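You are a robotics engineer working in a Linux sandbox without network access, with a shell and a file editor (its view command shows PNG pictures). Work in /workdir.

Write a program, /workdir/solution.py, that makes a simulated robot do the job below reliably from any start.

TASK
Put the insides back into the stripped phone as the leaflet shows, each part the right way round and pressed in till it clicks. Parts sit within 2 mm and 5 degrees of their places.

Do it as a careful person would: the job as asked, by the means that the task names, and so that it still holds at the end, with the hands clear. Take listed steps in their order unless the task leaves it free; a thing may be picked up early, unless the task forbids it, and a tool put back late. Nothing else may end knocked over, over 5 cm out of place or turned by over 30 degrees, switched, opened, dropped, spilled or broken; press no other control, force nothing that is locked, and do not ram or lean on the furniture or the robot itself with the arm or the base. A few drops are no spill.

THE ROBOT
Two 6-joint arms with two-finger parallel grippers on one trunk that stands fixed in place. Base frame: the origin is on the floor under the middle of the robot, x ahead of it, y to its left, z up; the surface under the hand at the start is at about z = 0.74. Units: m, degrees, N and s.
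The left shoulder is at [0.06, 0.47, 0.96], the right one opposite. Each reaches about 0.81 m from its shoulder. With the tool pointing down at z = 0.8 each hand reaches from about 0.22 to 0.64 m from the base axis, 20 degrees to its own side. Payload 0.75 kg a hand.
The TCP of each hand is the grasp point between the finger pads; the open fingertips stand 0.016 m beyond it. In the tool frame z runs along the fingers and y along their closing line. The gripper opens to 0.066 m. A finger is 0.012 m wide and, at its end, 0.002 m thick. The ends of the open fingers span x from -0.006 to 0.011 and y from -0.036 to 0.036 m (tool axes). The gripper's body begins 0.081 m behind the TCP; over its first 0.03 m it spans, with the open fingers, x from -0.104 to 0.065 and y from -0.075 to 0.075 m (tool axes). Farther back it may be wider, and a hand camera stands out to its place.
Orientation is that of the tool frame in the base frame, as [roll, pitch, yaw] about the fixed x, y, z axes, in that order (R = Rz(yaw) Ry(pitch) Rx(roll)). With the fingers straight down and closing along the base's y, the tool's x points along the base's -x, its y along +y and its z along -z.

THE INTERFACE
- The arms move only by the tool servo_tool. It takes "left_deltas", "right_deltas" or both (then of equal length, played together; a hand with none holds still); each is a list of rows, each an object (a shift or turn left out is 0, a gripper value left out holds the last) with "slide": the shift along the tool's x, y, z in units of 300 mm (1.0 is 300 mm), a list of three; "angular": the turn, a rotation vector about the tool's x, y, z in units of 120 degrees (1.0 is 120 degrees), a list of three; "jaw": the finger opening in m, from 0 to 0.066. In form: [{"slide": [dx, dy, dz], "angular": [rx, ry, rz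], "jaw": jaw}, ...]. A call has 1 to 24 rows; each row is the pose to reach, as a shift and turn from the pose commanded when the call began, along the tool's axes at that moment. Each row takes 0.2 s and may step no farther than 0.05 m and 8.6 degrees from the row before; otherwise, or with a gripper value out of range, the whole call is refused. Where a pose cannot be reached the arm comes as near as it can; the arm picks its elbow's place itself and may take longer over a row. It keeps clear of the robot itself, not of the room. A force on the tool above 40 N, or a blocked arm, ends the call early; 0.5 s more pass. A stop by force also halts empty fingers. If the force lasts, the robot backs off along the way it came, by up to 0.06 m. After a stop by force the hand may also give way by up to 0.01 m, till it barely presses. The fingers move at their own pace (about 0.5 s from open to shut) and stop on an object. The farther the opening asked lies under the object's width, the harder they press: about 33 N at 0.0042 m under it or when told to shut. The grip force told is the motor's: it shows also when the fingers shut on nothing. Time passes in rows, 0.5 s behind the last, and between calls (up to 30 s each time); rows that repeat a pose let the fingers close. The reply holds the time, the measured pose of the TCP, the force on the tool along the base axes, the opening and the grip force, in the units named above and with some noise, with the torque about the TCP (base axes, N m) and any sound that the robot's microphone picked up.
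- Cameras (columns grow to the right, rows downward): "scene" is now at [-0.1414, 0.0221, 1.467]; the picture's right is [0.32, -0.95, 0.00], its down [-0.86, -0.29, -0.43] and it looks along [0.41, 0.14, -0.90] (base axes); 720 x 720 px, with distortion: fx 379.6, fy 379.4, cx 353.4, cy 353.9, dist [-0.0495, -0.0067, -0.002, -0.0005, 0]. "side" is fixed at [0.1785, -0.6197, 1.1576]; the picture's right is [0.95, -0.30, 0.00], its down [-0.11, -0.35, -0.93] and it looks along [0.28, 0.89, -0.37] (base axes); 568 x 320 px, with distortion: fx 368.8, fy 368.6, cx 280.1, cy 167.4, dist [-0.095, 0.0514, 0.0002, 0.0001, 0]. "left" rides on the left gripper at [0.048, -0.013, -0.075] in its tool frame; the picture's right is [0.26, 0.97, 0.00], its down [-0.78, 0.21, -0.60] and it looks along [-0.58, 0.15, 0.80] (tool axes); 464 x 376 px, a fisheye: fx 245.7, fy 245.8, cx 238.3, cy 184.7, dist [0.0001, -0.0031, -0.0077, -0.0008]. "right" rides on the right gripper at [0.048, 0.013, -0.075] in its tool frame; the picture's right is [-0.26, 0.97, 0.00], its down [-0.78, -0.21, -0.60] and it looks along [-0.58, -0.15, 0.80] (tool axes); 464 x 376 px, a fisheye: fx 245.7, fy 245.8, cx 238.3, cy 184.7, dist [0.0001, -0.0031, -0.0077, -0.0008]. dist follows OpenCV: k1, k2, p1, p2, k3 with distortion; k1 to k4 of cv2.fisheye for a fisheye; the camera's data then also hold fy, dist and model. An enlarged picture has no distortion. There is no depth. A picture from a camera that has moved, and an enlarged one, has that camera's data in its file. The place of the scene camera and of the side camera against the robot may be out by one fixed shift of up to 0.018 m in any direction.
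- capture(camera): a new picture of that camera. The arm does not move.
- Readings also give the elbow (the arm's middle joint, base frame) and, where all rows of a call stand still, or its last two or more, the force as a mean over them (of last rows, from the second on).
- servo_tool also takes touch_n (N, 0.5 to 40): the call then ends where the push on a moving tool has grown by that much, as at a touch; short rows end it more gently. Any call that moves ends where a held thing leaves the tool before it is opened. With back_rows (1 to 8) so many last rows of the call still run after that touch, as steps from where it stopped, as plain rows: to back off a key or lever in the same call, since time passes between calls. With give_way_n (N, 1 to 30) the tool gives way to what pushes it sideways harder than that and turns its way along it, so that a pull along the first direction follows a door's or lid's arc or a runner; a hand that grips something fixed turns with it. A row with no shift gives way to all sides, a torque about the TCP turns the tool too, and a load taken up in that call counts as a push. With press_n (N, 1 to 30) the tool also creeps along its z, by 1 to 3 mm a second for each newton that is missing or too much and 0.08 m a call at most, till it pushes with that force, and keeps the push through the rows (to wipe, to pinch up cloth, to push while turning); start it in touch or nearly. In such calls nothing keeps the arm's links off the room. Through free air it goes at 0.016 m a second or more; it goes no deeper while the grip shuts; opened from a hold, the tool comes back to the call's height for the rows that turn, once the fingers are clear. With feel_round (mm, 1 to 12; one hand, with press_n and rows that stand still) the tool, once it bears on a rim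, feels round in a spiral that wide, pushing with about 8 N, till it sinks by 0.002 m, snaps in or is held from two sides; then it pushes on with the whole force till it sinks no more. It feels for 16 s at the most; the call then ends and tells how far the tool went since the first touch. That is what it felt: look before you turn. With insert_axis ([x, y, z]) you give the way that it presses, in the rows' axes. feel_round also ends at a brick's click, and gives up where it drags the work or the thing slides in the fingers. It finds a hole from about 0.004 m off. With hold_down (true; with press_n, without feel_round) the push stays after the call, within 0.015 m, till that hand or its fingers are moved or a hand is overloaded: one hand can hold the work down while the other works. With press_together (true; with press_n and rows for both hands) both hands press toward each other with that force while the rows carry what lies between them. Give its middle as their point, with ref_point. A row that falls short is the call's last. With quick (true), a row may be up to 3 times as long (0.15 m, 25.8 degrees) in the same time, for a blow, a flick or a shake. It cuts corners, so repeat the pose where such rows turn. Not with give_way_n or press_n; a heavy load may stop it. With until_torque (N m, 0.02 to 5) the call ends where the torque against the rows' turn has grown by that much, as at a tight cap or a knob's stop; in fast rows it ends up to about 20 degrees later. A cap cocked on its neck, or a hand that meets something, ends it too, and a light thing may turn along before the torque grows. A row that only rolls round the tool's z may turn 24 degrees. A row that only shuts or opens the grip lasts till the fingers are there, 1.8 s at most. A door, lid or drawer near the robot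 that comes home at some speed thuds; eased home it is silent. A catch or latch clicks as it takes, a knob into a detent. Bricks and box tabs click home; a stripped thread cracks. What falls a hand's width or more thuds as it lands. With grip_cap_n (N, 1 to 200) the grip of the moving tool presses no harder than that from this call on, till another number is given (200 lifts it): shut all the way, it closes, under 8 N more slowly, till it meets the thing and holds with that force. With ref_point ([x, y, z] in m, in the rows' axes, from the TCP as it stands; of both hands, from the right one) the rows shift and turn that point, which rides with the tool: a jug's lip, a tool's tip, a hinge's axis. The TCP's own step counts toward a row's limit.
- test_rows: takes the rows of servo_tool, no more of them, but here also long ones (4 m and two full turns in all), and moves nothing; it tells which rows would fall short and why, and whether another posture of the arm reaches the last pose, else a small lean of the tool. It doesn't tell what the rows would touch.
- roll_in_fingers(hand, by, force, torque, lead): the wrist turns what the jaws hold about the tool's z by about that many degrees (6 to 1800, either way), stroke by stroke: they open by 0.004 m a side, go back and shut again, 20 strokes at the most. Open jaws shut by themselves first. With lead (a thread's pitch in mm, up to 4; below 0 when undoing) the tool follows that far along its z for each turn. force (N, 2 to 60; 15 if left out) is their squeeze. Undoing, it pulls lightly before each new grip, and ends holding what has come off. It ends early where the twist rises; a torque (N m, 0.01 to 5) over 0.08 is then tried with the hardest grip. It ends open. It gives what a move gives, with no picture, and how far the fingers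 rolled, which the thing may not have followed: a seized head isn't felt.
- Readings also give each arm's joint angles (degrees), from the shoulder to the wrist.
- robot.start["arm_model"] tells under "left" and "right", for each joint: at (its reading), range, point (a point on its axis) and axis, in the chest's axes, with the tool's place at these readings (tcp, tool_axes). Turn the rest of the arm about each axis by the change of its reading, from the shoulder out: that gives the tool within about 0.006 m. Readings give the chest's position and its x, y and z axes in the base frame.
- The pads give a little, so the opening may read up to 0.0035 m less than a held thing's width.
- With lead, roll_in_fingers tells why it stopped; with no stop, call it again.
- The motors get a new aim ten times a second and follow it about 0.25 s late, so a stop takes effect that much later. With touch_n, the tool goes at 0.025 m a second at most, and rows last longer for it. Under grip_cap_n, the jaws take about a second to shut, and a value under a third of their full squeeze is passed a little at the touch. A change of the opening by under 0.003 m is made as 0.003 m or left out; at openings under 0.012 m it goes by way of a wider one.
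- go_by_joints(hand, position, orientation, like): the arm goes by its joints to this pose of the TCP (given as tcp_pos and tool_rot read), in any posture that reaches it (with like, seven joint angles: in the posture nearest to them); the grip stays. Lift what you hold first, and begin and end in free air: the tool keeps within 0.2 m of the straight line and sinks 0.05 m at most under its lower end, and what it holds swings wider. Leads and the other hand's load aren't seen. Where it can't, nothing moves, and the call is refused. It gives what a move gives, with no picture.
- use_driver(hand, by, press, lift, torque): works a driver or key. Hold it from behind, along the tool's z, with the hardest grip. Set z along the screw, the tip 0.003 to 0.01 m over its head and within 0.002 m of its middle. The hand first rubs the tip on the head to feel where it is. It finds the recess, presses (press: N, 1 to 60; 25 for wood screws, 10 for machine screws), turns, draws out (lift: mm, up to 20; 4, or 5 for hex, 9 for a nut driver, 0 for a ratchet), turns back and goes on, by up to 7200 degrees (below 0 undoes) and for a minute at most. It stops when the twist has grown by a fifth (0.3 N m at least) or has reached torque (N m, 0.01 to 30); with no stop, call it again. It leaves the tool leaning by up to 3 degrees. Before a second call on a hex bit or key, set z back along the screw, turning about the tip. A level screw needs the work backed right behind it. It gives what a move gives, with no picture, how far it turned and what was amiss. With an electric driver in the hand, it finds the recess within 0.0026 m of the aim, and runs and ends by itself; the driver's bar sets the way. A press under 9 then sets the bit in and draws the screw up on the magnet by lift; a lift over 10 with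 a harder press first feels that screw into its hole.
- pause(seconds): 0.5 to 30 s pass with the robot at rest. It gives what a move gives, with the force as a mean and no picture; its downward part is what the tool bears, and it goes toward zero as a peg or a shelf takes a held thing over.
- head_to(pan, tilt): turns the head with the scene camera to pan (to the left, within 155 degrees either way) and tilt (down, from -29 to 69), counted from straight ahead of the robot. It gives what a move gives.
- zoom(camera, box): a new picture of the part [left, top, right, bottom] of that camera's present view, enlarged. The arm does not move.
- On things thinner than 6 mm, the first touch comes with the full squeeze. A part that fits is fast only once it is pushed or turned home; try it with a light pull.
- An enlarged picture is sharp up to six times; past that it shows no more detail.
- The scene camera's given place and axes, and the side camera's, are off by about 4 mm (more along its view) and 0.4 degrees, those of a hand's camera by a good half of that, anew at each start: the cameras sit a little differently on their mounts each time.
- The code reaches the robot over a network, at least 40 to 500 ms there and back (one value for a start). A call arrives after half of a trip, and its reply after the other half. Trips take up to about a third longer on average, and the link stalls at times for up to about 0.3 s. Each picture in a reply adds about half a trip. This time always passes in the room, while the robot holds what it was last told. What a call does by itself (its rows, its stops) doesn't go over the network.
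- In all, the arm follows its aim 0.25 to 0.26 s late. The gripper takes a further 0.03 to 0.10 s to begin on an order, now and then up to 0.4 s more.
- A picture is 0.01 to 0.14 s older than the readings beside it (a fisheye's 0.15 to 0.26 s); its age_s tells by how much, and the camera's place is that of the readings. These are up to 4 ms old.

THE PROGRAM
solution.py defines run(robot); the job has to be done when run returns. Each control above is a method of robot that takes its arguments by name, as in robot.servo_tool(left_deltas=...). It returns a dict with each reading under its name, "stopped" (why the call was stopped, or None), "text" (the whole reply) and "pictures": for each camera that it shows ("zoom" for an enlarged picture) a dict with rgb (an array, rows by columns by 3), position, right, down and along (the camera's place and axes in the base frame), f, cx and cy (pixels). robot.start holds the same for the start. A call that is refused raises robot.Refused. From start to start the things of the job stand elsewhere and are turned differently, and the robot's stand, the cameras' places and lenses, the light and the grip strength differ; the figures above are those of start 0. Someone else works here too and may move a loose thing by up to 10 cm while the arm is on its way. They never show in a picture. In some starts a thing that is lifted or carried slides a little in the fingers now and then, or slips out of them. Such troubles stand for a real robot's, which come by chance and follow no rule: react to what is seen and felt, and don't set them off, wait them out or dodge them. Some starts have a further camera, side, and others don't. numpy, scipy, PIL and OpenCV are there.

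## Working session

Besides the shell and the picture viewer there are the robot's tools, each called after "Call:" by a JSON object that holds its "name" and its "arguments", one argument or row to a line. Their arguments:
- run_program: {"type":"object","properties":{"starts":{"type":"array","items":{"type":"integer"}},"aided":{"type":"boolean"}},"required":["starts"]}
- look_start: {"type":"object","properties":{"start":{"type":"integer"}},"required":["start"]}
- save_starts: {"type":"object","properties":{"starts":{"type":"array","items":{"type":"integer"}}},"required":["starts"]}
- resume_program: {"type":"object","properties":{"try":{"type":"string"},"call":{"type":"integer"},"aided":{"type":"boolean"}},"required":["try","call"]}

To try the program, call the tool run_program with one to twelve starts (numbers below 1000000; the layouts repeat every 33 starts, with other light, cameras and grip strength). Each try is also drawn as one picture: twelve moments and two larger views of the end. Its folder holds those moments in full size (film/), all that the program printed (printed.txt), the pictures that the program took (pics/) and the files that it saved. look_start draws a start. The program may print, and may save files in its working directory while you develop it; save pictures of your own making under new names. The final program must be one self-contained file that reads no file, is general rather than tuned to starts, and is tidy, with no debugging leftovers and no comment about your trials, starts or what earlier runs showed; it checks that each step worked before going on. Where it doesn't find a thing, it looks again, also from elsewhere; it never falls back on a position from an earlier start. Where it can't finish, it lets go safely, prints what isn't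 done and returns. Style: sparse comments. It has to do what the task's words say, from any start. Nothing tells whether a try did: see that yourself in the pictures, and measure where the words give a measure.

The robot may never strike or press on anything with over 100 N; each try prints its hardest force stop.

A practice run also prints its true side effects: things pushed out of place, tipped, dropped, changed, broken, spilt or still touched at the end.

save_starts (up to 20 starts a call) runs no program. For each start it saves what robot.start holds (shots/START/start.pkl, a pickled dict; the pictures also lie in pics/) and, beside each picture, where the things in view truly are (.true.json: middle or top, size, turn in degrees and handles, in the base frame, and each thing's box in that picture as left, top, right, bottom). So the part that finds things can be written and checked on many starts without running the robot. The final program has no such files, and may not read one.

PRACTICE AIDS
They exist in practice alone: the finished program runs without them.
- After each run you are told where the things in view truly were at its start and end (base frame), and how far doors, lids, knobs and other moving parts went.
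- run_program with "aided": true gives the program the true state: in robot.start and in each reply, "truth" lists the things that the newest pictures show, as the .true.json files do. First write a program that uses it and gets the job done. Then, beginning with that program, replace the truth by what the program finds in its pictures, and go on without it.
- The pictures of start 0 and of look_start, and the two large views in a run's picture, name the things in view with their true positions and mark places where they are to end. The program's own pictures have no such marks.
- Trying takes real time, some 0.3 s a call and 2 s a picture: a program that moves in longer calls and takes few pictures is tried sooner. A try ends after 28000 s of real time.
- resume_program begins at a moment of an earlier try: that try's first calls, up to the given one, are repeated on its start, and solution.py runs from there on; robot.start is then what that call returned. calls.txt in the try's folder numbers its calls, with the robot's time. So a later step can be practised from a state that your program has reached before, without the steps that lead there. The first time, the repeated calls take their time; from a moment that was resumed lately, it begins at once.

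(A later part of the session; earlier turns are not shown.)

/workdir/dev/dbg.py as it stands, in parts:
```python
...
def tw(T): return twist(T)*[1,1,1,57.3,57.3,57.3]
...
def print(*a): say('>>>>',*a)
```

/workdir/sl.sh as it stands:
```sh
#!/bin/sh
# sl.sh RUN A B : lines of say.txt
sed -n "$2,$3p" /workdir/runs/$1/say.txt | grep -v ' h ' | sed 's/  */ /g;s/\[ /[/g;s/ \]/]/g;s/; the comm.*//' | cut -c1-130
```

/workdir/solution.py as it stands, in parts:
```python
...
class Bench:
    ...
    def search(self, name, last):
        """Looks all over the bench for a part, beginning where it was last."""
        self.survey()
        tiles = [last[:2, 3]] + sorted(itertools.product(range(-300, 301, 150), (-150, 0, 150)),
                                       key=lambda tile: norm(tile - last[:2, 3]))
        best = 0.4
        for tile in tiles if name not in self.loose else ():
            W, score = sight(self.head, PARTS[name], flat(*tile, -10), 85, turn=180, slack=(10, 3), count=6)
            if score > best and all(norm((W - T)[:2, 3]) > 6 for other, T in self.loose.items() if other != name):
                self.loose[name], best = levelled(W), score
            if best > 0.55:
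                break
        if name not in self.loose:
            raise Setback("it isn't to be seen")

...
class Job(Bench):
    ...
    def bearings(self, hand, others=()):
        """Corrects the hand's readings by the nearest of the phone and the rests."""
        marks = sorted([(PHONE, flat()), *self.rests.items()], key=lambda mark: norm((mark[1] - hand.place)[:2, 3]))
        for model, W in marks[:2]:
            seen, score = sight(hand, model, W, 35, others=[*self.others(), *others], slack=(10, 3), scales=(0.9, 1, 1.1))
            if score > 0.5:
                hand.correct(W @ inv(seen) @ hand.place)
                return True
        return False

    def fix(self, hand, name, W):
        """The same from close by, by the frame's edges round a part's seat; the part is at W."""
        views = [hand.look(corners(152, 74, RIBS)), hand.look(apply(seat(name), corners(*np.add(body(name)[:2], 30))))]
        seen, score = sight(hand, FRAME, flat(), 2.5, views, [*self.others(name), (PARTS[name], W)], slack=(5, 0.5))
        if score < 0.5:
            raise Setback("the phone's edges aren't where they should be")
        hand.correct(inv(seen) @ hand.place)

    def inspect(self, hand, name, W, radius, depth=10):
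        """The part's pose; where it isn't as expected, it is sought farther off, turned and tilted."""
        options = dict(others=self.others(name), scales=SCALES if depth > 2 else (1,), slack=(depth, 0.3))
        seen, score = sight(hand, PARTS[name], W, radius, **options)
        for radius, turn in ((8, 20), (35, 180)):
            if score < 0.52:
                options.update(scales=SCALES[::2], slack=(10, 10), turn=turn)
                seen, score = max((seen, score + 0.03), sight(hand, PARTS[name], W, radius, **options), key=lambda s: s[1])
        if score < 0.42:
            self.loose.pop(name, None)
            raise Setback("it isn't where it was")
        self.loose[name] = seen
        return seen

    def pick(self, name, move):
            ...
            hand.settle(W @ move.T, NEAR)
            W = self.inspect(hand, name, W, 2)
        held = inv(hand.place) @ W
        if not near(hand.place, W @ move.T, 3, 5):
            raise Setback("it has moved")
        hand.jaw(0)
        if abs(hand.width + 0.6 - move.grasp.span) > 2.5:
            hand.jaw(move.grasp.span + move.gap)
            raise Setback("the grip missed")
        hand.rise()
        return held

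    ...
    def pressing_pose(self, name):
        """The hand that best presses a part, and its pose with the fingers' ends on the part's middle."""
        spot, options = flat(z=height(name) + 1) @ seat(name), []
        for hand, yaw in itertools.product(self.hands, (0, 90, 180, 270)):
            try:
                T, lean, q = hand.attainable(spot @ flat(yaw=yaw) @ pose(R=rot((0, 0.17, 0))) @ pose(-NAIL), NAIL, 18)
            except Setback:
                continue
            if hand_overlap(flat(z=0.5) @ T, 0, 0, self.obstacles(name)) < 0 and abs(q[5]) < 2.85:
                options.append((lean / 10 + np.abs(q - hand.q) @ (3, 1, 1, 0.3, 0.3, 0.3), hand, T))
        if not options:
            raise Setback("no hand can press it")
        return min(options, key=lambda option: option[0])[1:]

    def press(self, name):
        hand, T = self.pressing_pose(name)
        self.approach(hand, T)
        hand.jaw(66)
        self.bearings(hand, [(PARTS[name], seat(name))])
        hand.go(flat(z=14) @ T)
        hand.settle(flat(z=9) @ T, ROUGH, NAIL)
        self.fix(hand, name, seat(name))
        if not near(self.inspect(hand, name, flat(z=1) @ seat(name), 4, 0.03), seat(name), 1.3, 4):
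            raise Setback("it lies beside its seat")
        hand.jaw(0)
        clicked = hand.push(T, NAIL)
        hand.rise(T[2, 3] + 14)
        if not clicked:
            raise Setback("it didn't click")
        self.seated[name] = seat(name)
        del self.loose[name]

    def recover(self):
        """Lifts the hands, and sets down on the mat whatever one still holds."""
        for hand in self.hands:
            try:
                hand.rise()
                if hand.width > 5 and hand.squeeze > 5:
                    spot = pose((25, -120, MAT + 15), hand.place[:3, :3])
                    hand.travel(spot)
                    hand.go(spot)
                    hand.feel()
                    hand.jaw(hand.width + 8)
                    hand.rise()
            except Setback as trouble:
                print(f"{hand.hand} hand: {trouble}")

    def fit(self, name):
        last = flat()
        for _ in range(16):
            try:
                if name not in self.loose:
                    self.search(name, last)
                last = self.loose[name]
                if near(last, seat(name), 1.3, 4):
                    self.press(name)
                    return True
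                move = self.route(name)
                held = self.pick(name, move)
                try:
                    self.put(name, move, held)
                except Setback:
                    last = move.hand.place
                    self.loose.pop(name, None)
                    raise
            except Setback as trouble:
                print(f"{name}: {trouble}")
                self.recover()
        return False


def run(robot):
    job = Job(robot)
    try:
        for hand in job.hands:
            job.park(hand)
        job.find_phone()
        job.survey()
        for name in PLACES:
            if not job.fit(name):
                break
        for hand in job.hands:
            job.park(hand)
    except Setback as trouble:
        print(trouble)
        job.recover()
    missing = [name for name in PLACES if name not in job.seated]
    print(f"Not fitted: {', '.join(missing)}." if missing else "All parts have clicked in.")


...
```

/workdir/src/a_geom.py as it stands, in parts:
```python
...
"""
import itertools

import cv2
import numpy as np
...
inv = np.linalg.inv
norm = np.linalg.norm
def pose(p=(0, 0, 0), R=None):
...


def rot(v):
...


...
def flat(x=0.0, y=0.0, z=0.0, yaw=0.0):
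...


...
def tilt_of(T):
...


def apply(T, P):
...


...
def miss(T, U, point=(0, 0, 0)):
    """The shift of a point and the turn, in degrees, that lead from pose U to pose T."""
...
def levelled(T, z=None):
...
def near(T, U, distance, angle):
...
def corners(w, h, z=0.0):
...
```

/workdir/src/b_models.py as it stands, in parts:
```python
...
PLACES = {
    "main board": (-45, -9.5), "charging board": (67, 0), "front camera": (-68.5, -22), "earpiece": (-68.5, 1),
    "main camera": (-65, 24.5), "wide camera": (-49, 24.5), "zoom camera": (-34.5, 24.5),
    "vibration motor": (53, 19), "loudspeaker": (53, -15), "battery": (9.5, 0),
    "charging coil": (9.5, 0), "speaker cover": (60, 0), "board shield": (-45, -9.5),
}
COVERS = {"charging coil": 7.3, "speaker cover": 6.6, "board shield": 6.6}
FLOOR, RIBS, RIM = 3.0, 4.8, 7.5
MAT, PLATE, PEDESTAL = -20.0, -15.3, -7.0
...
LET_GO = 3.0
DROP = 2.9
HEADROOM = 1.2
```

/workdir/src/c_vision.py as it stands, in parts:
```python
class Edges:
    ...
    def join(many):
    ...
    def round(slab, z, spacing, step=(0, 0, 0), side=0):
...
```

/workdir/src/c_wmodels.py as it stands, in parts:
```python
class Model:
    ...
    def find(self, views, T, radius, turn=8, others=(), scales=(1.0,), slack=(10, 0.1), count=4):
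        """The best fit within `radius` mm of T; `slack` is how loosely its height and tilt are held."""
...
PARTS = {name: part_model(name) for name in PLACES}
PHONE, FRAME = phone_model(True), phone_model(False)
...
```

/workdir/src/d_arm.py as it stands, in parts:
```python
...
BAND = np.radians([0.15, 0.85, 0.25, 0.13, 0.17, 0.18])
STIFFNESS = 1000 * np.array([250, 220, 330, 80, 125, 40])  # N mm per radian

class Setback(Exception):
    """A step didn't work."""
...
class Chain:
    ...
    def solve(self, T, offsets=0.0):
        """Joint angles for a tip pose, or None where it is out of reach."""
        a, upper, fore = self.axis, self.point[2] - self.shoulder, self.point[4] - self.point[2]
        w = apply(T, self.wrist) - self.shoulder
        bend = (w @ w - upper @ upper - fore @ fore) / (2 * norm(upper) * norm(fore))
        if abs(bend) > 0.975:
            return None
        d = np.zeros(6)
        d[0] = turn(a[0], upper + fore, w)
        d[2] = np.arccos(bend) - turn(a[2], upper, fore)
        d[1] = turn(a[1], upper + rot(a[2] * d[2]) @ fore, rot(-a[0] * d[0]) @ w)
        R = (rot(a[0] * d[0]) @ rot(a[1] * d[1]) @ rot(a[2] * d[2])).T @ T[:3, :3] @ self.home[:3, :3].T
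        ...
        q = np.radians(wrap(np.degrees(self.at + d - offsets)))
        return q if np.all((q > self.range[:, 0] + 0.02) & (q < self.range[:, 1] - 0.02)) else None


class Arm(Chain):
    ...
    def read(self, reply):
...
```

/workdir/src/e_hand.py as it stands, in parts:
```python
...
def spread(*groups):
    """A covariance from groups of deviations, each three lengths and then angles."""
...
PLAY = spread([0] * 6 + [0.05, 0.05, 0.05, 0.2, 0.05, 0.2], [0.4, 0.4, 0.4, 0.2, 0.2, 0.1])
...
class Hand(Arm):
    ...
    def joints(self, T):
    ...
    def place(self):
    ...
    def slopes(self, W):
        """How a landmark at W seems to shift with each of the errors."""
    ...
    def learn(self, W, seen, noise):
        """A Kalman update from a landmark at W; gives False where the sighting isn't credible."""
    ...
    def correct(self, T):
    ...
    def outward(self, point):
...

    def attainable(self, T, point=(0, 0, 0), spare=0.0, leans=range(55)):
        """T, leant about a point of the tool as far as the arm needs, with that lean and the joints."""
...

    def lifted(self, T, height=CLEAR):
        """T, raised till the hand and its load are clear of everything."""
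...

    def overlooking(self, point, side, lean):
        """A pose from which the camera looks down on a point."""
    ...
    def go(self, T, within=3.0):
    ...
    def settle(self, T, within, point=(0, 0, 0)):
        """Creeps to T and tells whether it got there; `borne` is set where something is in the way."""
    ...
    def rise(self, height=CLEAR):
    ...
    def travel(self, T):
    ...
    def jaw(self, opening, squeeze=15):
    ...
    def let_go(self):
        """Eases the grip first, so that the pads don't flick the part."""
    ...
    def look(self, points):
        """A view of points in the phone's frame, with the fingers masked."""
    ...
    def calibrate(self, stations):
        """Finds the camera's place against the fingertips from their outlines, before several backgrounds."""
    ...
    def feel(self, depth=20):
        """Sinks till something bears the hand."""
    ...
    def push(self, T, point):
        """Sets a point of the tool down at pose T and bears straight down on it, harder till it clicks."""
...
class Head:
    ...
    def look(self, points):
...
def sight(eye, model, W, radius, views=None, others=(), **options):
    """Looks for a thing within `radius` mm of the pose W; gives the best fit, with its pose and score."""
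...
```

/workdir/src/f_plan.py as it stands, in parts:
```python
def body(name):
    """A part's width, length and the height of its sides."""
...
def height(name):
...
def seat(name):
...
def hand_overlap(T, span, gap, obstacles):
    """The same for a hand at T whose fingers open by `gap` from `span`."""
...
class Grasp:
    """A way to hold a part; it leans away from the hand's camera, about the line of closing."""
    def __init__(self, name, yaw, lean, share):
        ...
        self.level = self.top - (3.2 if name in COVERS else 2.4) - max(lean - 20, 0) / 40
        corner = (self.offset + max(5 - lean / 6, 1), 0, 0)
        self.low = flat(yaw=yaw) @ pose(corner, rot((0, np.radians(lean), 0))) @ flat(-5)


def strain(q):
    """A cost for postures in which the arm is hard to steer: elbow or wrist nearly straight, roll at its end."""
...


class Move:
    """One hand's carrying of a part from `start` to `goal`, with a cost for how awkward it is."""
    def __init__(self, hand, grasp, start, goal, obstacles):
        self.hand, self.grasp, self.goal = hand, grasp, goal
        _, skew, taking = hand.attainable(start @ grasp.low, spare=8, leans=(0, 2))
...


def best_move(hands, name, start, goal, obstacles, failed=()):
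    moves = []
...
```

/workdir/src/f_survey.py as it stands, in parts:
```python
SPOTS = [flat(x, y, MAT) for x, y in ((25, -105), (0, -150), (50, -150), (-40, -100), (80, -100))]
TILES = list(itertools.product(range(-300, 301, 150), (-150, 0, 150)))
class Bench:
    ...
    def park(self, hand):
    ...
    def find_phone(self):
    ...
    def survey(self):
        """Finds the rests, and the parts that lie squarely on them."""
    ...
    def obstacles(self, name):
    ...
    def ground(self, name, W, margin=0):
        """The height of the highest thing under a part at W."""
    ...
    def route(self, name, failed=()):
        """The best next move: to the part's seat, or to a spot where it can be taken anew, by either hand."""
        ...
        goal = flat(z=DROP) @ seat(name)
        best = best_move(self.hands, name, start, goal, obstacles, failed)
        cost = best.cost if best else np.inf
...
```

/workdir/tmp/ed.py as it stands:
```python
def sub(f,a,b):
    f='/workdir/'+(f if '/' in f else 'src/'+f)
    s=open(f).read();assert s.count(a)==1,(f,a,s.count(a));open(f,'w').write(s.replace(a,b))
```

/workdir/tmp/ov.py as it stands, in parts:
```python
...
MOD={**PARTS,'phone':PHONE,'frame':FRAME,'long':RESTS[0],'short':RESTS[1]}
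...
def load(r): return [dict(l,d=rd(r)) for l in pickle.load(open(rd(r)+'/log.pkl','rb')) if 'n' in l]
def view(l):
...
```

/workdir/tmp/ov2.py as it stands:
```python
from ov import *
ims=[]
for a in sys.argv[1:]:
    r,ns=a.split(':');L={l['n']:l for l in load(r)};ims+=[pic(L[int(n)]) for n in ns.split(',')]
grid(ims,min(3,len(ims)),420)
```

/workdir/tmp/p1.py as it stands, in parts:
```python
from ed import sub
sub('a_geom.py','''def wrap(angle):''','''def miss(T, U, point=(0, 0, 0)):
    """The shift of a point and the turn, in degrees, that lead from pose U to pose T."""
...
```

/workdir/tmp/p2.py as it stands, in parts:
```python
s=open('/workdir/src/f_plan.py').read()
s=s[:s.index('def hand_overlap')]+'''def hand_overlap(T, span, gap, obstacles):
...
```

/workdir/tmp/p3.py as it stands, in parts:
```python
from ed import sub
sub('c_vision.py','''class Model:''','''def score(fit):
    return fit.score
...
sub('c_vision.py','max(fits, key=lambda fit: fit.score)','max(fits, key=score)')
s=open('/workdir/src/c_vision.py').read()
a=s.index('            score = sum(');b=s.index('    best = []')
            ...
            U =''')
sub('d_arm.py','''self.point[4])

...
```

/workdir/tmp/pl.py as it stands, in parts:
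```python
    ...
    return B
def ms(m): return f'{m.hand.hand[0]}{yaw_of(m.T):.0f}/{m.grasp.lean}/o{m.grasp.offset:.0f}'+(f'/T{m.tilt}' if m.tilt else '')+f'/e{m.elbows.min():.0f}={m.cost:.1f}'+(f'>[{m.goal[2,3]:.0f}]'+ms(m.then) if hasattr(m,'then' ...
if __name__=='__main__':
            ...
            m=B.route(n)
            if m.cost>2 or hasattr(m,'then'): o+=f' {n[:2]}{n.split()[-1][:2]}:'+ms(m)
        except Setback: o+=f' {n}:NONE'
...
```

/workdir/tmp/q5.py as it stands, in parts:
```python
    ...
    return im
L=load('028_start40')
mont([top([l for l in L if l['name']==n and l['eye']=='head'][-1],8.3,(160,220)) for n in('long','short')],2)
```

```bash
cd /workdir; grep -n 'class Model\|def candidates' src/*.py; cd tmp; sed -i "s/sub('c_vision.py'/sub('c_wmodels.py'/; s#src/c_vision.py#src/$(basename $(grep -l 'def candidates' ../src/*.py))#g" p3.py; python3 p3.py; cat > p4.py <<'E'
from ed import sub
sub('d_arm.py','''(q > self.range[:, 0] + 0.02) & (q < self.range[:, 1] - 0.02)''','''(q > self.range[:, 0] + MARGIN) & (q < self.range[:, 1] - MARGIN)''')
sub('d_arm.py','''STIFFNESS =''','''MARGIN = np.radians([1.5, 0.3, 1.5, 1.5, 1.5, 1.5])
STIFFNESS =''')
s=open('/workdir/src/e_hand.py').read()
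a=s.index('    def attainable');b=s.index('    def lifted')
s=s[:a]+'''    def attainable(self, T, point=(0, 0, 0), spare=0.0, leans=range(55), sideways=False):
        """T, leant about a point of the tool as far as the arm needs, with that lean and the joints."""
        centre = apply(T, point)
        out = self.outward(centre)
        axis = np.cross(T[:3, 1] * np.sign(T[:3, 1] @ out) if sideways else out, (0, 0, 1))
        excess = norm(apply(self.frame @ T, self.wrist) - self.shoulder) - self.length
        for lean in (lean for lean in leans if 6 * lean + 10 > excess):
            U = pose(centre, rot(np.radians(lean) * axis)) @ pose(-centre) @ T
            q = self.joints(pose(spare * out) @ U)
            if q is not None:
                return U, lean, q
        raise Setback("out of reach")

'''+s[b:]
open('/workdir/src/e_hand.py','w').write(s)
s=open('/workdir/src/f_plan.py').read()
a=s.index('        self.hand, self.grasp, self.goal = hand');b=s.index('def best_move')
s=s[:a]+'''        self.hand, self.grasp, self.target = hand, grasp, goal
        taking, skew, first = hand.attainable(start @ grasp.low, spare=4, leans=SKEWS, sideways=True)
        uneven = grasp.span * np.sin(np.radians(skew))
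        low = flat(z=-uneven / 2) @ inv(start) @ taking
        giving, tilt, last = hand.attainable(goal @ low, inv(low)[:3, 3], 4, SKEWS, sideways=True)
        self.goal = giving @ inv(low)
        self.cost = ((max(grasp.lean - 10, 0) / 20) ** 2 + abs(grasp.lean - 10) / 100 + (grasp.offset / 20) ** 2
                     + (skew + tilt) * (0.1 + grasp.span / 100) + strain(first) + strain(last)
                     + 0.5 * (abs(first[5] - last[5]) > 3.3))
        wanted = hand_overlap(goal @ low, grasp.span, LET_GO, obstacles) + HEADROOM
        options = []
        for gap in (min(10, 66 - grasp.span), 5, 2.5):
            lowest = hand_overlap(start @ low, grasp.span, gap, obstacles)
            level = max(min(max(wanted, 0.3), grasp.level), lowest + 0.1)
            cost = (10 - gap) / 10 + max(level - grasp.level, 0) ** 2 + 20 * (level > grasp.top - 0.8)
            fall = (0.1 if goal[2, 3] > 0 else 0.02) * max(wanted - level, 0) ** 2
            options.append((cost + fall, gap, level, level < lowest + 0.7))
        cost, self.gap, level, self.grounded = min(options)
        self.cost += cost + (level > grasp.level) * grasp.span / 40
        self.T = flat(z=level) @ low
        self.skew, self.tilt, self.elbows, self.level = skew, tilt, np.degrees([first[2], last[2]]), level


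'''+s[b:]
s=s.replace('''def strain(q):''','''SKEWS = (0, 2, 4, 6, 8, 10, 13, 16, 20, 25, 30)


def strain(q):''')
open('/workdir/src/f_plan.py','w').write(s)
sub('tmp/pl.py',"""(f'/T{m.tilt}' if m.tilt else '')+f'/e{m.elbows.min():.0f}={m.cost:.1f}'""","""(f'/S{m.skew}' if m.skew else '')+(f'/T{m.tilt}' if m.tilt else '')+f'={m.cost:.0f}'""")
sub('tmp/pl.py',"m.cost>2 or","m.cost>3 or")
E
python3 p4.py; (python3 pl.py 16 30 11 25 7 3 > o1.txt & python3 pl.py 27 22:195 32 19 10 31 > o2.txt; wait; cat o1.txt o2.txt)
```

```text
src/c_vision.py:167:def candidates(view, edges, T, radius, turn, cell, scales, count):
src/c_wmodels.py:1:class Model:
16 82  chbo:r-90/40/o21/T16=9 wica:l-90/30/o3=3 vimo:r-90/25/o3=1>[-18]l-90/40/o6/T25=9 lolo:r0/20/o0=1>[-18]l-90/40/o11/T8=5 baba:r0/20/o0=1>[-18]l180/30/o26/T13=12 chco:l-90/35/o17=3 spco:r-90/35/o22/T20=11
30 117  chbo:r-90/30/o10=2>[-18]l-90/20/o10=2 vimo:r-90/25/o3=1>[-18]l-90/20/o6/S2=2 baba:r1/30/o13/S2=4>[-18]l180/15/o0=0 chco:l-90/30/o0=2>[-6]l-90/30/o0=1 spco:r-0/15/o0=1>[-6]l-90/30/o11=2
11 100  chbo:r0/40/o0=3 vimo:r0/10/o0=0>[-18]l-90/30/o6=2 lolo:r0/10/o0=0>[-18]l-90/20/o6=1 baba:r0/15/o0=0>[-18]l180/20/o0=1 chco:l-90/15/o0=5
25 22  vimo:r0/35/o0/T2=3 baba:r-0/10/o0=0>[-18]l180/20/o0=1
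7 71  chbo:l-88/35/o10/S6=5 vimo:l180/40/o0=4 baba:r0/25/o0=1>[-18]l180/15/o0=0 spco:r0/15/o3=0>[-6]l-90/25/o0=1
3 45  vimo:r0/10/o0=0>[-18]l-90/20/o3=1 baba:r0/10/o0=0>[-18]l180/10/o0=0 spco:r0/10/o0=0>[-6]l180/20/o0=0
27 63  chbo:r-93/30/o10/S10=4>[-18]l-90/30/o10/T8=6 vimo:r-90/35/o0=2>[-18]l-90/40/o6/T4=4 baba:r-0/25/o0=1>[-18]l180/35/o13=3 spco:r-0/20/o0=0>[-6]l-90/40/o11=3
22:195 79  chbo:r-90/40/o10=3>[-18]l-90/30/o10/T2=4 vimo:r-90/35/o6=2>[-18]l-90/35/o6=3 lolo:r-0/30/o0=1>[-18]l-90/25/o11=1 baba:r2/25/o13/S8=8>[-18]l180/30/o0=2 spco:r-90/15/o0/T2=1>[-6]l-90/45/o22=5
32 63  chbo:r-90/35/o10/T2=4 vimo:r0/10/o0=0>[-18]l-90/35/o6=2 baba:r-0/10/o0=0>[-18]l180/25/o0=1 spco:r-90/40/o11/T2=4
19 21  baba:r-0/10/o0=0>[-18]l180/15/o0=0
10 3 
31 2 
```

```bash
cd /workdir/tmp; cat > p5.py <<'E'
from ed import sub
s=open('/workdir/src/f_plan.py').read()
s=s[:s.index('def best_move')]+'''def best_move(hands, name, start, goal, obstacles, limit, failed=()):
    """The cheapest move that costs less than `limit`, or None."""
    best = None
    grasps = [Grasp(name, *way) for way in itertools.product((0, 90, 180, 270), range(0, 51, 5), (0, 0.5, 1))]
    for grasp, hand in itertools.product(sorted(grasps, key=lambda grasp: grasp.cost), hands):
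        if grasp.span < 60 and grasp.cost < limit:
            with suppress(Setback):
                move = Move(hand, grasp, start, goal, obstacles)
                move.cost += failed.count((hand, grasp.yaw))
                if move.cost < limit:
                    best, limit = move, move.cost
    return best
'''
open('/workdir/src/f_plan.py','w').write(s)
sub('f_plan.py','''        self.cost = ((max(grasp.lean - 10, 0) / 20) ** 2 + abs(grasp.lean - 10) / 100 + (grasp.offset / 20) ** 2
                     + (skew + tilt) * (0.1 + grasp.span / 100) + strain(first) + strain(last)
''','''        self.cost = (grasp.cost + (skew + tilt) * (0.1 + grasp.span / 100) + strain(first) + strain(last)
''')
sub('f_plan.py','''        corner = (self.offset''','''        self.cost = (max(lean - 10, 0) / 20) ** 2 + abs(lean - 10) / 100 + (self.offset / 20) ** 2
        corner = (self.offset''')
sub('a_geom.py','import itertools\n','import itertools\nfrom contextlib import suppress\n')
s=open('/workdir/src/f_survey.py').read()
s=s[:s.index('        best = best_move')]+'''        best = best_move(self.hands, name, start, goal, obstacles, 100, failed)
        cost = best.cost if best else 100
        stands = [W for other, W in self.stands().items() if other in self.seated and min(body(other)[:2]) > 12]
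        for spot, yaw in itertools.product((stands if name in COVERS else []) + SPOTS, range(0, 360, 45)):
            spot = levelled(spot) @ flat(yaw=yaw)
            if cost < 2.8 or self.ground(name, spot, 10) > spot[2, 3] + 0.5:
                continue
            second = best_move(self.hands, name, spot, goal, obstacles, cost - 2.3)
            first = second and best_move(self.hands, name, start, flat(z=1.5) @ spot, obstacles,
                                         cost - second.cost - 2.3, failed)
            if first:
                best, cost = first, first.cost + second.cost + 2
                first.then = second
        if not best:
            raise Setback("no hand can carry it")
        return best
'''
open('/workdir/src/f_survey.py','w').write(s)
E
python3 p5.py; (python3 pl.py 16 30 11 17 > o1.txt & python3 pl.py 27 7 3 4 > o2.txt; wait; cat o1.txt o2.txt)
```

```text
16 72  chbo:r-90/40/o21/T16=9 wica:l-90/30/o3=3 vimo:r-90/25/o3=1>[-18]l-90/40/o6/T25=9 lolo:r-90/40/o11/T20=8 baba:r0/20/o0=1>[-18]l180/40/o26/T10=12 chco:l-90/35/o17=3 spco:r-90/35/o22/T20=11
30 60  chbo:r-90/30/o10=2>[-18]l-90/20/o10=2 vimo:r-90/30/o0=2>[-18]l-90/25/o3=1 baba:r1/30/o13/S2=4>[-18]l180/15/o0=0 spco:r-0/30/o0=1>[-6]l-90/30/o0=1
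11 54  chbo:r0/40/o0=3 vimo:r90/15/o3=0>[-18]l-90/30/o6=2 lolo:r-90/35/o11/T2=3 baba:r0/15/o0=0>[-18]l180/20/o0=1
17 1 
27 56  chbo:r-93/30/o10/S10=4>[-18]l-90/30/o10/T8=6 vimo:r-90/35/o0=2>[-18]l-90/40/o6/T4=4 baba:r-0/25/o0=1>[-18]l180/35/o13=3 spco:r-0/20/o0=0>[-6]l-90/40/o11=3
7 50  chbo:l-88/35/o10/S6=5 vimo:l180/40/o0=4 baba:r0/25/o0=1>[-18]l180/15/o0=0 spco:r0/15/o3=0>[-6]l-90/25/o0=1
3 14  vimo:r0/10/o0=0>[-18]l-90/20/o3=1 baba:r0/10/o0=0>[-18]l180/10/o0=0 spco:r0/10/o0=0>[-6]l180/20/o0=0
4 1 
```

```bash
cd /workdir/tmp; cat > q6.py <<'E'
from ov import *
R=[]
for r in sys.argv[1:]:
    L=load('028_start'+r);prev=None
    for l in L:
        if l['name'] in PARTS and l['eye']!='head' and prev and prev['name']=='phone' and l['radius']==2:
            v=view(l);M=MOD[l['name']];T0=inv(l['cam'])@l['W']
            a=M.find([v],T0,2,slack=(.03,.3));b=M.find([v],a.T,1,slack=(10,10));d=tw(inv(T0)@b.T)
            R.append(np.r_[d,b.score-a.score])
            if abs(d[2])>.8 or norm(d[3:5])>2 or b.score-a.score>.03 or norm(d[:2])>1.3: print(r,l['n'],l['name'],round(l['w']),'%.2f %.2f'%(a.score,b.score),d.round(1))
print(len(R),np.mean(R,0),np.std(R,0))
E
(python3 q6.py 34 40 44 45 50 > o1.txt & python3 q6.py 55 58 62 63 65 > o2.txt; wait; cat o1.txt o2.txt)
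```

```text
0 nan nan
0 nan nan
numpy/_core/fromnumeric.py:3860: RuntimeWarning: Mean of empty slice.
  return _methods._mean(a, axis=axis, dtype=dtype,
numpy/_core/_methods.py:144: RuntimeWarning: invalid value encountered in scalar divide
  ret = ret.dtype.type(ret / rcount)
numpy/_core/_methods.py:222: RuntimeWarning: Degrees of freedom <= 0 for slice
  ret = _var(a, axis=axis, dtype=dtype, out=out, ddof=ddof,
numpy/_core/_methods.py:180: RuntimeWarning: invalid value encountered in divide
  arrmean = um.true_divide(arrmean, div, out=arrmean,
numpy/_core/_methods.py:214: RuntimeWarning: invalid value encountered in scalar divide
  ret = ret.dtype.type(ret / rcount)
numpy/_core/fromnumeric.py:3860: RuntimeWarning: Mean of empty slice.
  return _methods._mean(a, axis=axis, dtype=dtype,
numpy/_core/_methods.py:144: RuntimeWarning: invalid value encountered in scalar divide
  ret = ret.dtype.type(ret / rcount)
numpy/_core/_methods.py:222: RuntimeWarning: Degrees of freedom <= 0 for slice
  ret = _var(a, axis=axis, dtype=dtype, out=out, ddof=ddof,
numpy/_core/_methods.py:180: RuntimeWarning: invalid value encountered in divide
  arrmean = um.true_divide(arrmean, div, out=arrmean,
numpy/_core/_methods.py:214: RuntimeWarning: invalid value encountered in scalar divide
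  ret = ret.dtype.type(ret / rcount)
```

```bash
cd /workdir/tmp; sed -i 's/^print(len(R)/        prev=l\nprint(len(R)/' q6.py; (python3 q6.py 34 40 44 45 50 > o1.txt & python3 q6.py 55 58 62 63 65 > o2.txt; wait; cat o1.txt o2.txt) 2>&1 | sed 's/  */ /g' | tail -50
```

```text
34 47 charging board 53 0.73 0.74 [-0.6 0.2 2.5 3.8 3. 1.3]
34 65 front camera 15 0.71 0.71 [-0. 0.7 1.2 1.4 0.4 0.4]
34 104 main camera 14 0.72 0.72 [ 0.6 -0.1 -1.3 -5.3 -1.3 -0.6]
34 146 zoom camera 11 0.70 0.70 [-0.6 0.1 0.6 -0.7 3.7 0.1]
40 73 front camera 15 0.61 0.62 [ 1.2 -0.3 1.2 -0.4 -0.6 0. ]
40 100 earpiece 21 0.60 0.60 [-1.3 0.5 0.7 -2.5 0.5 -0.2]
40 201 vibration motor 12 0.77 0.84 [ 0.5 -0.9 -1.2 -0.9 -2.4 1. ]
40 222 loudspeaker 12 0.78 0.78 [ 0.9 0.3 0.1 0.5 -2.4 0.1]
40 248 battery 57 0.62 0.66 [-0.7 -0. -0.5 0.2 0.8 -0.2]
44 47 charging board 10 0.69 0.81 [ 0.5 0.2 2.1 -1. -0.4 0.2]
44 101 earpiece 21 0.63 0.66 [-0.2 0.1 -1. 0.3 -0.3 0.2]
45 41 charging board 53 0.62 0.70 [ 0.5 1. 1.7 2.9 0.7 -1. ]
45 167 vibration motor 23 0.80 0.80 [ 0.4 0.6 0.9 1.1 -0.7 -0.3]
50 20 main board 33 0.65 0.68 [-0.1 -0.8 0.6 -0.3 -0.2 0.1]
50 38 charging board 53 0.56 0.65 [ 1.8 1. 2.9 3.8 0.8 -1. ]
50 95 earpiece 21 0.58 0.59 [-0.8 -0.3 -0.6 -2.2 0.1 -0.4]
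50 113 main camera 17 0.62 0.62 [ 0.6 0.1 0.8 -0.8 -0.2 -0. ]
50 131 wide camera 17 0.55 0.57 [ 0.7 -0. -1.2 1.6 -3.6 0.6]
52 [-0.01 0.07 0.3 0.12 0.04 0.01 0.01] [0.59 0.42 0.79 1.36 1.07 0.4 0.02]
55 20 main board 33 0.57 0.61 [-0.1 0.3 1.9 -1.2 1.6 -0.1]
55 136 wide camera 12 0.65 0.70 [ 0.2 -1.3 -1.5 -0.7 0.7 0.1]
55 160 zoom camera 11 0.63 0.67 [ 0.4 0. 1.1 0.4 1.9 -0.2]
62 20 main board 33 0.68 0.74 [-0.4 -0.9 0.9 -0.6 -0.3 -0.1]
62 38 charging board 53 0.59 0.69 [ 0.9 0.3 3. 4.8 1.3 -0.9]
62 125 wide camera 17 0.64 0.69 [ 0.6 0. -0.8 1.7 -4.3 0.5]
62 176 vibration motor 12 0.64 0.64 [ 0.8 -0.1 -3. -9.3 -2.8 0.3]
63 76 front camera 15 0.64 0.65 [ 0.2 0. 1.5 -0.4 -0.3 -0. ]
63 204 zoom camera 17 0.65 0.68 [-0.2 0.4 -1. 2.8 0.9 -0.4]
63 233 vibration motor 12 0.64 0.81 [-0.7 -1.2 -1.6 1.4 1.7 0.4]
63 265 loudspeaker 12 0.91 0.92 [ 0.5 -0.7 -0.9 -0.7 -0.4 0.4]
65 113 charging board 10 0.71 0.74 [-0.1 -0.2 0.7 0.5 0.5 -0.3]
65 143 front camera 15 0.67 0.72 [ 0.8 -0.5 1.9 -0.1 -0.5 -0.1]
65 258 vibration motor 12 0.72 0.88 [ 1. 0.6 -1.5 -0.7 -2.5 0.9]
65 288 loudspeaker 33 0.65 0.83 [-0.1 -0.3 2.9 0.9 -0.4 0.4]
65 314 battery 57 0.59 0.65 [-0.1 0.8 -0.3 -0.9 -0.2 -0.3]
65 335 charging coil 45 0.38 0.54 [ 0.5 0.8 1.7 -0.2 0.6 0.1]
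48 [ 0.11 0.07 0.25 -0.02 -0.12 0.13 0.03] [0.46 0.5 1.05 1.67 1.1 0.43 0.05]
```

```bash
cd /workdir; for a in 65:288 65:335 44:47; do n=$(grep -n " v${a#*:} " runs/028_start${a%:*}/say.txt | cut -d: -f1); ./sl.sh 028_start${a%:*} $((n-5)) $((n+16)) | grep -v 'frame\|phone\| F \|settle'; echo; done; cd tmp; python3 ov2.py 028_start65:286,288,333,335 028_start44:45,47
```

```text
 v286 l loudsp r2 s0.87 [-0.05 -0.26 0.05 0.09 -0.02 -0.04]
 grip 33.3 16.2
 held [-0.08 0.23 0.14 -0.47 0.4 -0.44] call 1809
 v288 l loudsp r2 s0.65 [0.07 -0.82 0.02 -0.39 -0.03 0.08]
 v291 l loudsp r2 s0.66 [0.03 0.01 0.01 -0.41 -0.04 0.13]
 v294 l loudsp r2 s0.66 [-0. -0.02 0.01 -0.43 -0.04 -0.04]
 v297 l loudsp r2 s0.69 [-0.01 -0.01 0.01 -0.44 -0.04 -0.06]
 == released [0.16 0.03 1. 0. 0. -0.2]
 PRESS
 v303 l loudsp r4 s0.71 [-0.06 0.02 -0. -0.07 -0.08 -1.01]
 !! call 1585 t 1574.7 ['heard: snap'] 0.0

 v332 l chargi r4 s0.65 [0.89 -0.04 0.47 0.04 -0.02 -0.18]
 v333 l chargi r2 s0.65 [-0.18 -0.19 -0.33 -0.07 -0.02 -0.01]
 grip 45.3 12.5
 held [-0.48 -0.44 -0.28 -0.08 0.32 -0.26] call 2110
 v335 l chargi r2 s0.38 [0.71 0.24 0.02 -0.31 -0.31 1.36]
 v336 l chargi r8 s0.59 [0.53 0.83 1.66 -0.34 1.18 -0.07]
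 v339 l chargi r2 s0.56 [-0.03 0.23 0.01 -0.33 -0.13 -0.03]
 v342 l chargi r2 s0.56 [-0. -0. 0.01 -0.19 -0.09 -0.02]
 == released [-0.2 -0.17 1. 0. 0. 0.02]
 PRESS
 v348 l chargi r4 s0.51 [-0.04 -0.18 0.01 0.06 -0.14 0.32]
 v349 l chargi r8 s0.55 [-0.09 -0.18 0.21 0.66 -0.14 0.34]

 v44 r chargi r4 s0.87 [0.18 -0.22 0.39 0.16 -0.06 -0.03]
 v45 r chargi r2 s0.84 [-0.36 -0.02 -0.4 0.1 -0.04 0.04]
 grip 10.3 14.6
 held [-0.32 0.2 -0.02 0.41 0.14 0.07] call 184
 v47 r chargi r2 s0.69 [0.09 0.83 0.02 0.6 0.13 -0.1]
 v50 r chargi r2 s0.73 [0.01 -0. 0.01 0.35 0.08 -0.17]
 v53 r chargi r2 s0.82 [0.02 -0.03 0.01 0.15 0.06 -0.02]
 v56 r chargi r2 s0.84 [0.04 -0.02 0.01 0.07 0.02 0.06]
 v59 r chargi r2 s0.83 [-0.03 -0.01 0.01 0.02 0.04 -0.1]
 v62 r chargi r2 s0.82 [-0.01 -0.02 0.01 -0.03 0.08 0.08]
```

View /workdir/tmp/m.png

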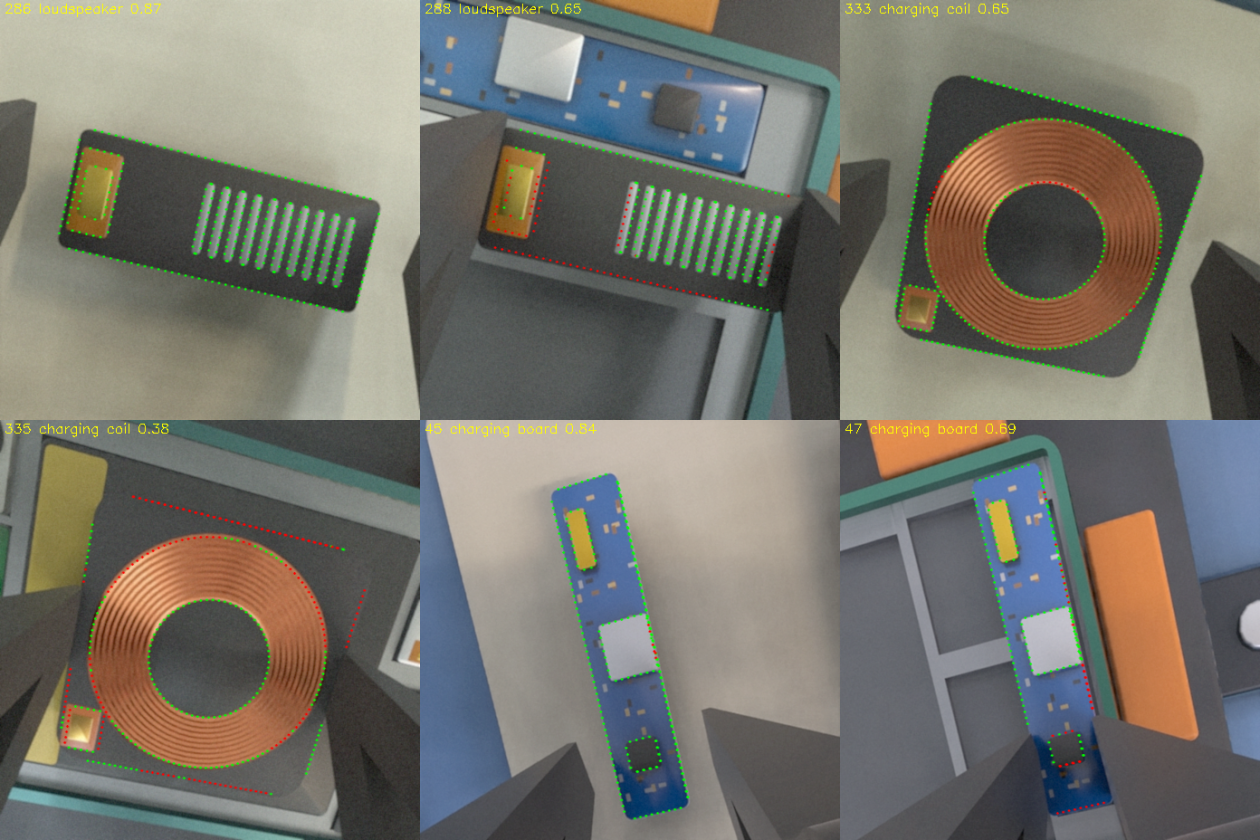

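```bash
cd /workdir; python3 -c "
import json;t=json.load(open('shots/0/pics/000_scene.true.json'));print([x for x in t['things'] if x['name'] in('loudspeaker','stripped phone frame')])"
cat > src/g_job.py <<'E'
# How near the hand has to come, in mm along and degrees about x, y and z.
ROUGH = (1.2, 1.2, 1.2, 1.2, 1.2, 1.5)
TAKE = (0.9, 0.9, 0.4, 0.7, 0.7, 1.2)
LAY = (0.45, 0.45, 0.8, 1, 1, 0.7)
FINE = (0.19, 0.19, 0.7, 0.9, 0.9, 0.35)
SCALES = (0.92, 0.96, 1.0, 1.04, 1.09)
TIPPED = [pose(R=rot(angle * np.array(axis))) for angle in (0.3, -0.3, 0.65, -0.65) for axis in ((1, 0, 0), (0, 1, 0))]
NAIL = np.array([5.0, 0, 0])


class Job(Bench):
    def approach(self, hand, T):
        for other in self.hands:
            if other is not hand:
                self.park(other)
        if not hand.calibrated:
            shoulder = apply(inv(hand.frame), hand.shoulder)
            rest = min((W[:3, 3] for W in (flat(), *self.rests.values())), key=lambda point: norm(point - shoulder))
            hand.jaw(66)
            hand.calibrate([hand.overlooking(rest + (0, y, 0), side, 0) for y, side in ((0, -60), (-50, -90), (-25, 60))])
            for point, side, lean in ((rest, 60, 18), (np.zeros(3), 60, 0), (np.zeros(3), -60, 18)):
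                hand.travel(hand.overlooking(point, side, lean))
                hand.calibrated |= self.bearings(hand)
            if not hand.calibrated:
                raise Setback("the hand's camera finds no landmark")
        hand.travel(T)

    def bearings(self, hand, others=()):
        """Corrects the hand's readings by the nearest of the phone and the rests."""
        hand.local = np.eye(4)
        marks = sorted([(PHONE, flat()), *self.rests.items()], key=lambda mark: norm((mark[1] - hand.place)[:2, 3]))
        for model, W in marks[:2]:
            J, play = hand.slopes(W), spread([0.5, 0.5, 0.1, 0.05, 0.05, 0.3] if model is PHONE else [4, 4, 0.3, 0.1, 0.1, 1])
            unsure = np.sqrt(np.diag(J @ (hand.doubt + PLAY) @ J.T + play))
            fit = sight(hand, model, W, 4 + 2.5 * unsure[:2].max(), others=[*self.others(), *others],
                        slack=(unsure[2], np.degrees(unsure[3:5].max())), scales=(0.9, 1, 1.1) if unsure[2] > 6 else (1,))
            blur = inv(fit.info / 16 + inv(spread([50, 50, 50, 20, 20, 20])))
            if fit.score > 0.5 and hand.learn(W, fit.pose, blur + play):
                if model is not PHONE and blur[0, 0] + blur[1, 1] < 4:
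                    self.rests[model] = levelled(hand.camera @ fit.T, PLATE)
                return True
        return False

    def fix(self, hand, name, W):
        """The same from close by, by the frame's edges round a part's seat; the part is at W."""
        views = [hand.look(corners(152, 74, RIBS)), hand.look(apply(seat(name), corners(*np.add(body(name)[:2], 30))))]
        fit = sight(hand, FRAME, flat(), 2.5, views, [*self.others(name), (PARTS[name], W)], slack=(1, 0.3))
        if fit.score < 0.45:
            raise Setback("the phone's edges aren't where they should be")
        hand.correct(inv(fit.pose) @ hand.place)

    def inspect(self, hand, name, W, radius, slack=(10, 0.3)):
        """The part's pose; where it isn't as expected, it is sought farther off, turned and tipped."""
        model, others = PARTS[name], self.others(name)
        best = sight(hand, model, W, radius, None, others, scales=SCALES if slack[0] > 2 else (1,), slack=slack)
        for radius, turn, tips, enough in ((6, 20, [np.eye(4)], 0.55), (35, 180, [np.eye(4)], 0.5), (10, 180, TIPPED, 0.47)):
            if best.score < enough:
                views = [hand.look(apply(W, corners(*[1.5 * model.radius + 2 * radius + 8] * 2)))]
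                fit = max((sight(hand, model, W @ tip, radius, views, others, scales=SCALES[::2], slack=(10, 10), turn=turn)
                           for tip in tips), key=score)
                best = fit if fit.score > best.score + 0.05 else best
        if best.score < 0.42:
            self.loose.pop(name, None)
            raise Setback("it isn't where it was")
        self.loose[name] = self.last = best.pose
        return best.pose

    def search(self, name):
        """Looks all over the bench for a part, beginning where it was last: from the head, then from the hands."""
        self.survey()
        tiles = [self.last[:2, 3]] + sorted(TILES, key=lambda tile: norm(tile - self.last[:2, 3]))
        best = 1 if name in self.loose else 0.4
        for close, tile in itertools.product((False, True), tiles):
            if best > 0.55:
                break
            eye = self.hands[int(tile[0] > 80)] if close else self.head
            if close:
                self.approach(eye, flat(z=40) @ eye.overlooking(np.r_[tile, MAT], 60, 9))
            fit = sight(eye, PARTS[name], flat(*tile, -10), 85, others=self.others(name), turn=180, slack=(10, 10),
                        count=6, scales=(0.93, 1.07) if close else (1,))
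            others = [T for other, T in {**self.loose, **self.seated}.items() if other != name]
            if fit.score > best and (fit.score > 0.55 or not any(near(fit.pose, T, 6, 360) for T in others)):
                self.loose[name], best = fit.pose if tilt_of(fit.pose) > 12 else levelled(fit.pose), fit.score
        if name not in self.loose:
            raise Setback("it isn't to be seen")

    def pick(self, name, move):
        hand, planned = move.hand, self.loose[name]
        self.approach(hand, planned @ move.T)
        hand.jaw(move.grasp.span + 10)
        self.bearings(hand)
        W = self.inspect(hand, name, planned, 12)
        if not near(W, planned, 12, 15):
            raise Setback("it has been moved")
        hand.go(flat(z=14) @ W @ move.T)
        hand.settle(flat(z=9) @ W @ move.T, ROUGH)
        W = self.inspect(hand, name, W, 4)
        ground = self.ground(name, W)
        if abs(W[2, 3] - ground) < 3 and tilt_of(W) < 4:
            W = self.inspect(hand, name, along_sight(hand, W, ground), 2, (0.03, 0.3))
        cost, move = move.cost, Move(hand, move.grasp, W, move.target, self.obstacles(name))
        if move.cost > cost + 2:
            raise Setback("it has to be taken another way")
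        if move.gap < 6:
            hand.jaw(move.grasp.span + move.gap)
        if move.grounded:
            tilt = min(15 / move.grasp.span, 0.8)
            hand.settle(flat(z=3) @ W @ move.T, (0.7, 0.7, 1, tilt, tilt, 1))
            hand.feel(6)
        if not move.grounded or not near(hand.place, W @ move.T, 1.5, 2):
            hand.settle(W @ move.T, TAKE)
        W = self.inspect(hand, name, W, 2, (0.03, 0.3))
        if not near(hand.place, W @ move.T, 2.5, 4) or (hand.place - W @ move.T)[2, 3] > 0.7 + 0.6 * move.grounded:
            raise Setback("the fingers aren't round it")
        held = inv(hand.place) @ W
        hand.jaw(0)
        if not hand.holding or abs(hand.width + 0.6 - move.grasp.span) > 2.5:
            hand.jaw(move.grasp.span + move.gap)
            raise Setback("the grip missed")
        self.move, self.held, hand.load = move, held, apply(held, corners(*body(name)[:2]))
        hand.rise()

    def put(self, name):
        move, hand = self.move, self.move.hand
        on_phone = near(move.target, seat(name), 1, 1)
        close = FINE if on_phone and name not in COVERS else LAY
        hand.travel(move.goal @ inv(self.held))
        self.bearings(hand, [(PARTS[name], hand.place @ self.held)])
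        hand.go(flat(z=10) @ self.release_pose(name))
        raised = 0
        for above, within in [(3, ROUGH)] + 7 * [(0, close)]:
            hand.settle(flat(z=above + raised) @ self.release_pose(name), within, self.held[:3, 3])
            if hand.borne:
                raised = max((hand.place - self.release_pose(name))[2, 3] + 0.8 - above, 0)
            self.held = inv(hand.place) @ self.inspect(hand, name, hand.place @ self.held, 2, (0.03, 1))
            if on_phone:
                self.fix(hand, name, hand.place @ self.held)
            error = miss(flat(z=raised) @ self.release_pose(name), hand.place, self.held[:3, 3])
            if np.all(np.abs(error) < 1.25 * np.array(close)):
                break
        self.loose[name] = levelled(hand.place @ self.held, move.target[2, 3] - 1.5)
        hand.let_go()
        hand.rise()

    def release_pose(self, name):
        move, held = self.move, self.held
        T = move.hand.attainable(move.goal @ inv(held), held[:3, 3], spare=2)[0]
        lowest = apply(T @ held, corners(*body(name)[:2]))[:, 2].min()
        fingers = hand_overlap(T, move.grasp.span, LET_GO, self.obstacles(name))
        return flat(z=max(move.target[2, 3] - lowest, fingers + HEADROOM)) @ T

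    def pressing_pose(self, name):
        """The hand that best presses a part, and its pose with the fingers' ends on the part's middle."""
        spot, options = flat(z=height(name) + 1) @ seat(name), []
        for hand, yaw in itertools.product(self.hands, range(0, 360, 45)):
            with suppress(Setback):
                T, lean, q = hand.attainable(spot @ flat(yaw=yaw) @ pose(R=rot((0, 0.17, 0))) @ pose(-NAIL), NAIL, 18)
                if hand_overlap(flat(z=0.5) @ T, 0, 0, self.obstacles(name)) < 0 and T[2, 0] < 0:
                    options.append((lean / 10 + strain(q) + np.abs(q - hand.q) @ (3, 1, 1, 0.3, 0.3, 0.3), hand, T))
        if not options:
            raise Setback("no hand can press it")
        return min(options, key=lambda option: option[0])[1:]

    def press(self, name):
        hand, T = self.pressing_pose(name)
        self.approach(hand, T)
        hand.jaw(66)
        self.bearings(hand, [(PARTS[name], seat(name))])
        above = 9 + 33 * abs(T[2, 1])
        hand.go(flat(z=above + 5) @ T)
        hand.settle(flat(z=above) @ T, ROUGH, NAIL)
        self.fix(hand, name, seat(name))
        if not near(self.inspect(hand, name, flat(z=1) @ seat(name), 4, (0.03, 0.3)), seat(name), 1.3, 4):
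            raise Setback("it lies beside its seat")
        hand.jaw(0)
        clicks = hand.clicks
        hand.push(T, NAIL)
        hand.rise()
        if hand.clicks == clicks:
            raise Setback("it didn't click")

    def recover(self, keep):
        """Lifts the hands; unless it is to be kept, what one still holds is set down on the mat."""
        for hand in self.hands:
            try:
                if len(hand.load) > 1 and not hand.holding:
                    self.last, hand.load = hand.place @ self.held, np.zeros((1, 3))
                    self.loose.pop(self.move.grasp.name, None)
                hand.rise()
                if hand.holding and not keep:
                    spot = pose((25, -120, MAT + 15), hand.place[:3, :3])
                    hand.travel(spot)
                    hand.go(spot)
                    hand.feel()
                    self.last = hand.place @ self.held
                    self.loose.pop(self.move.grasp.name, None)
                    hand.let_go()
                    hand.rise()
            except Setback as trouble:
                print(f"{hand.hand} hand: {trouble}")

    def fit(self, name):
        """Works on a part till its click is heard."""
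        clicks, failed, pressed, troubles = sum(hand.clicks for hand in self.hands), [], 0, 0
        self.last = self.loose.get(name, flat())
        for _ in range(30):
            try:
                if any(hand.holding for hand in self.hands):
                    self.put(name)
                elif name not in self.loose:
                    self.search(name)
                elif near(self.loose[name], seat(name), 1.3, 4) and pressed < 2:
                    pressed += 1
                    self.press(name)
                else:
                    move, pressed, troubles = self.route(name, failed), 0, 0
                    failed.append((move.hand, move.grasp.yaw))
                    self.pick(name, move)
                    failed.pop()
            except Setback as trouble:
                print(f"{name}: {trouble}")
                troubles += 1
                self.recover(keep=troubles < 3)
            if sum(hand.clicks for hand in self.hands) > clicks:
                self.seated[name] = seat(name)
                self.loose.pop(name, None)
                return True
        return False


def run(robot):
    job = Job(robot)
    try:
        for hand in job.hands:
            job.park(hand)
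        job.find_phone()
        job.survey()
        for name in PLACES:
            if not job.fit(name):
                break
    except Setback as trouble:
        print(trouble)
    job.recover(keep=False)
    for hand in job.hands:
        with suppress(Setback):
            job.park(hand)
    missing = [name for name in PLACES if name not in job.seated]
    print(f"Not fitted: {', '.join(missing)}." if missing else "All parts have clicked in.")
E
cat >> src/e_hand.py <<'E'


def along_sight(eye, W, z):
    """W, moved along the line of sight to the height z."""
    ray = (W - eye.camera)[:3, 3]
    return pose(ray * (z - W[2, 3]) / ray[2]) @ W
E
sed -i 's/^DROP = 2.9/DROP = 3.1/;s/^HEADROOM = 1.2/HEADROOM = 1.3/' src/b_models.py
```

```text
[{'name': 'loudspeaker', 'centre': [0.324, -0.061, 0.755], 'size': [0.013, 0.034, 0.004], 'yaw': -86.0, 'tilt': 0, 'foot_top_z': [0.753, 0.757], 'box': [457, 315, 466, 330]}, {'name': 'stripped phone frame', 'centre': [0.44, 0.13, 0.764], 'size': [0.152, 0.074, 0.008], 'yaw': -86.0, 'tilt': 0, 'foot_top_z': [0.76, 0.768], 'box': [357, 236, 426, 276]}]
```

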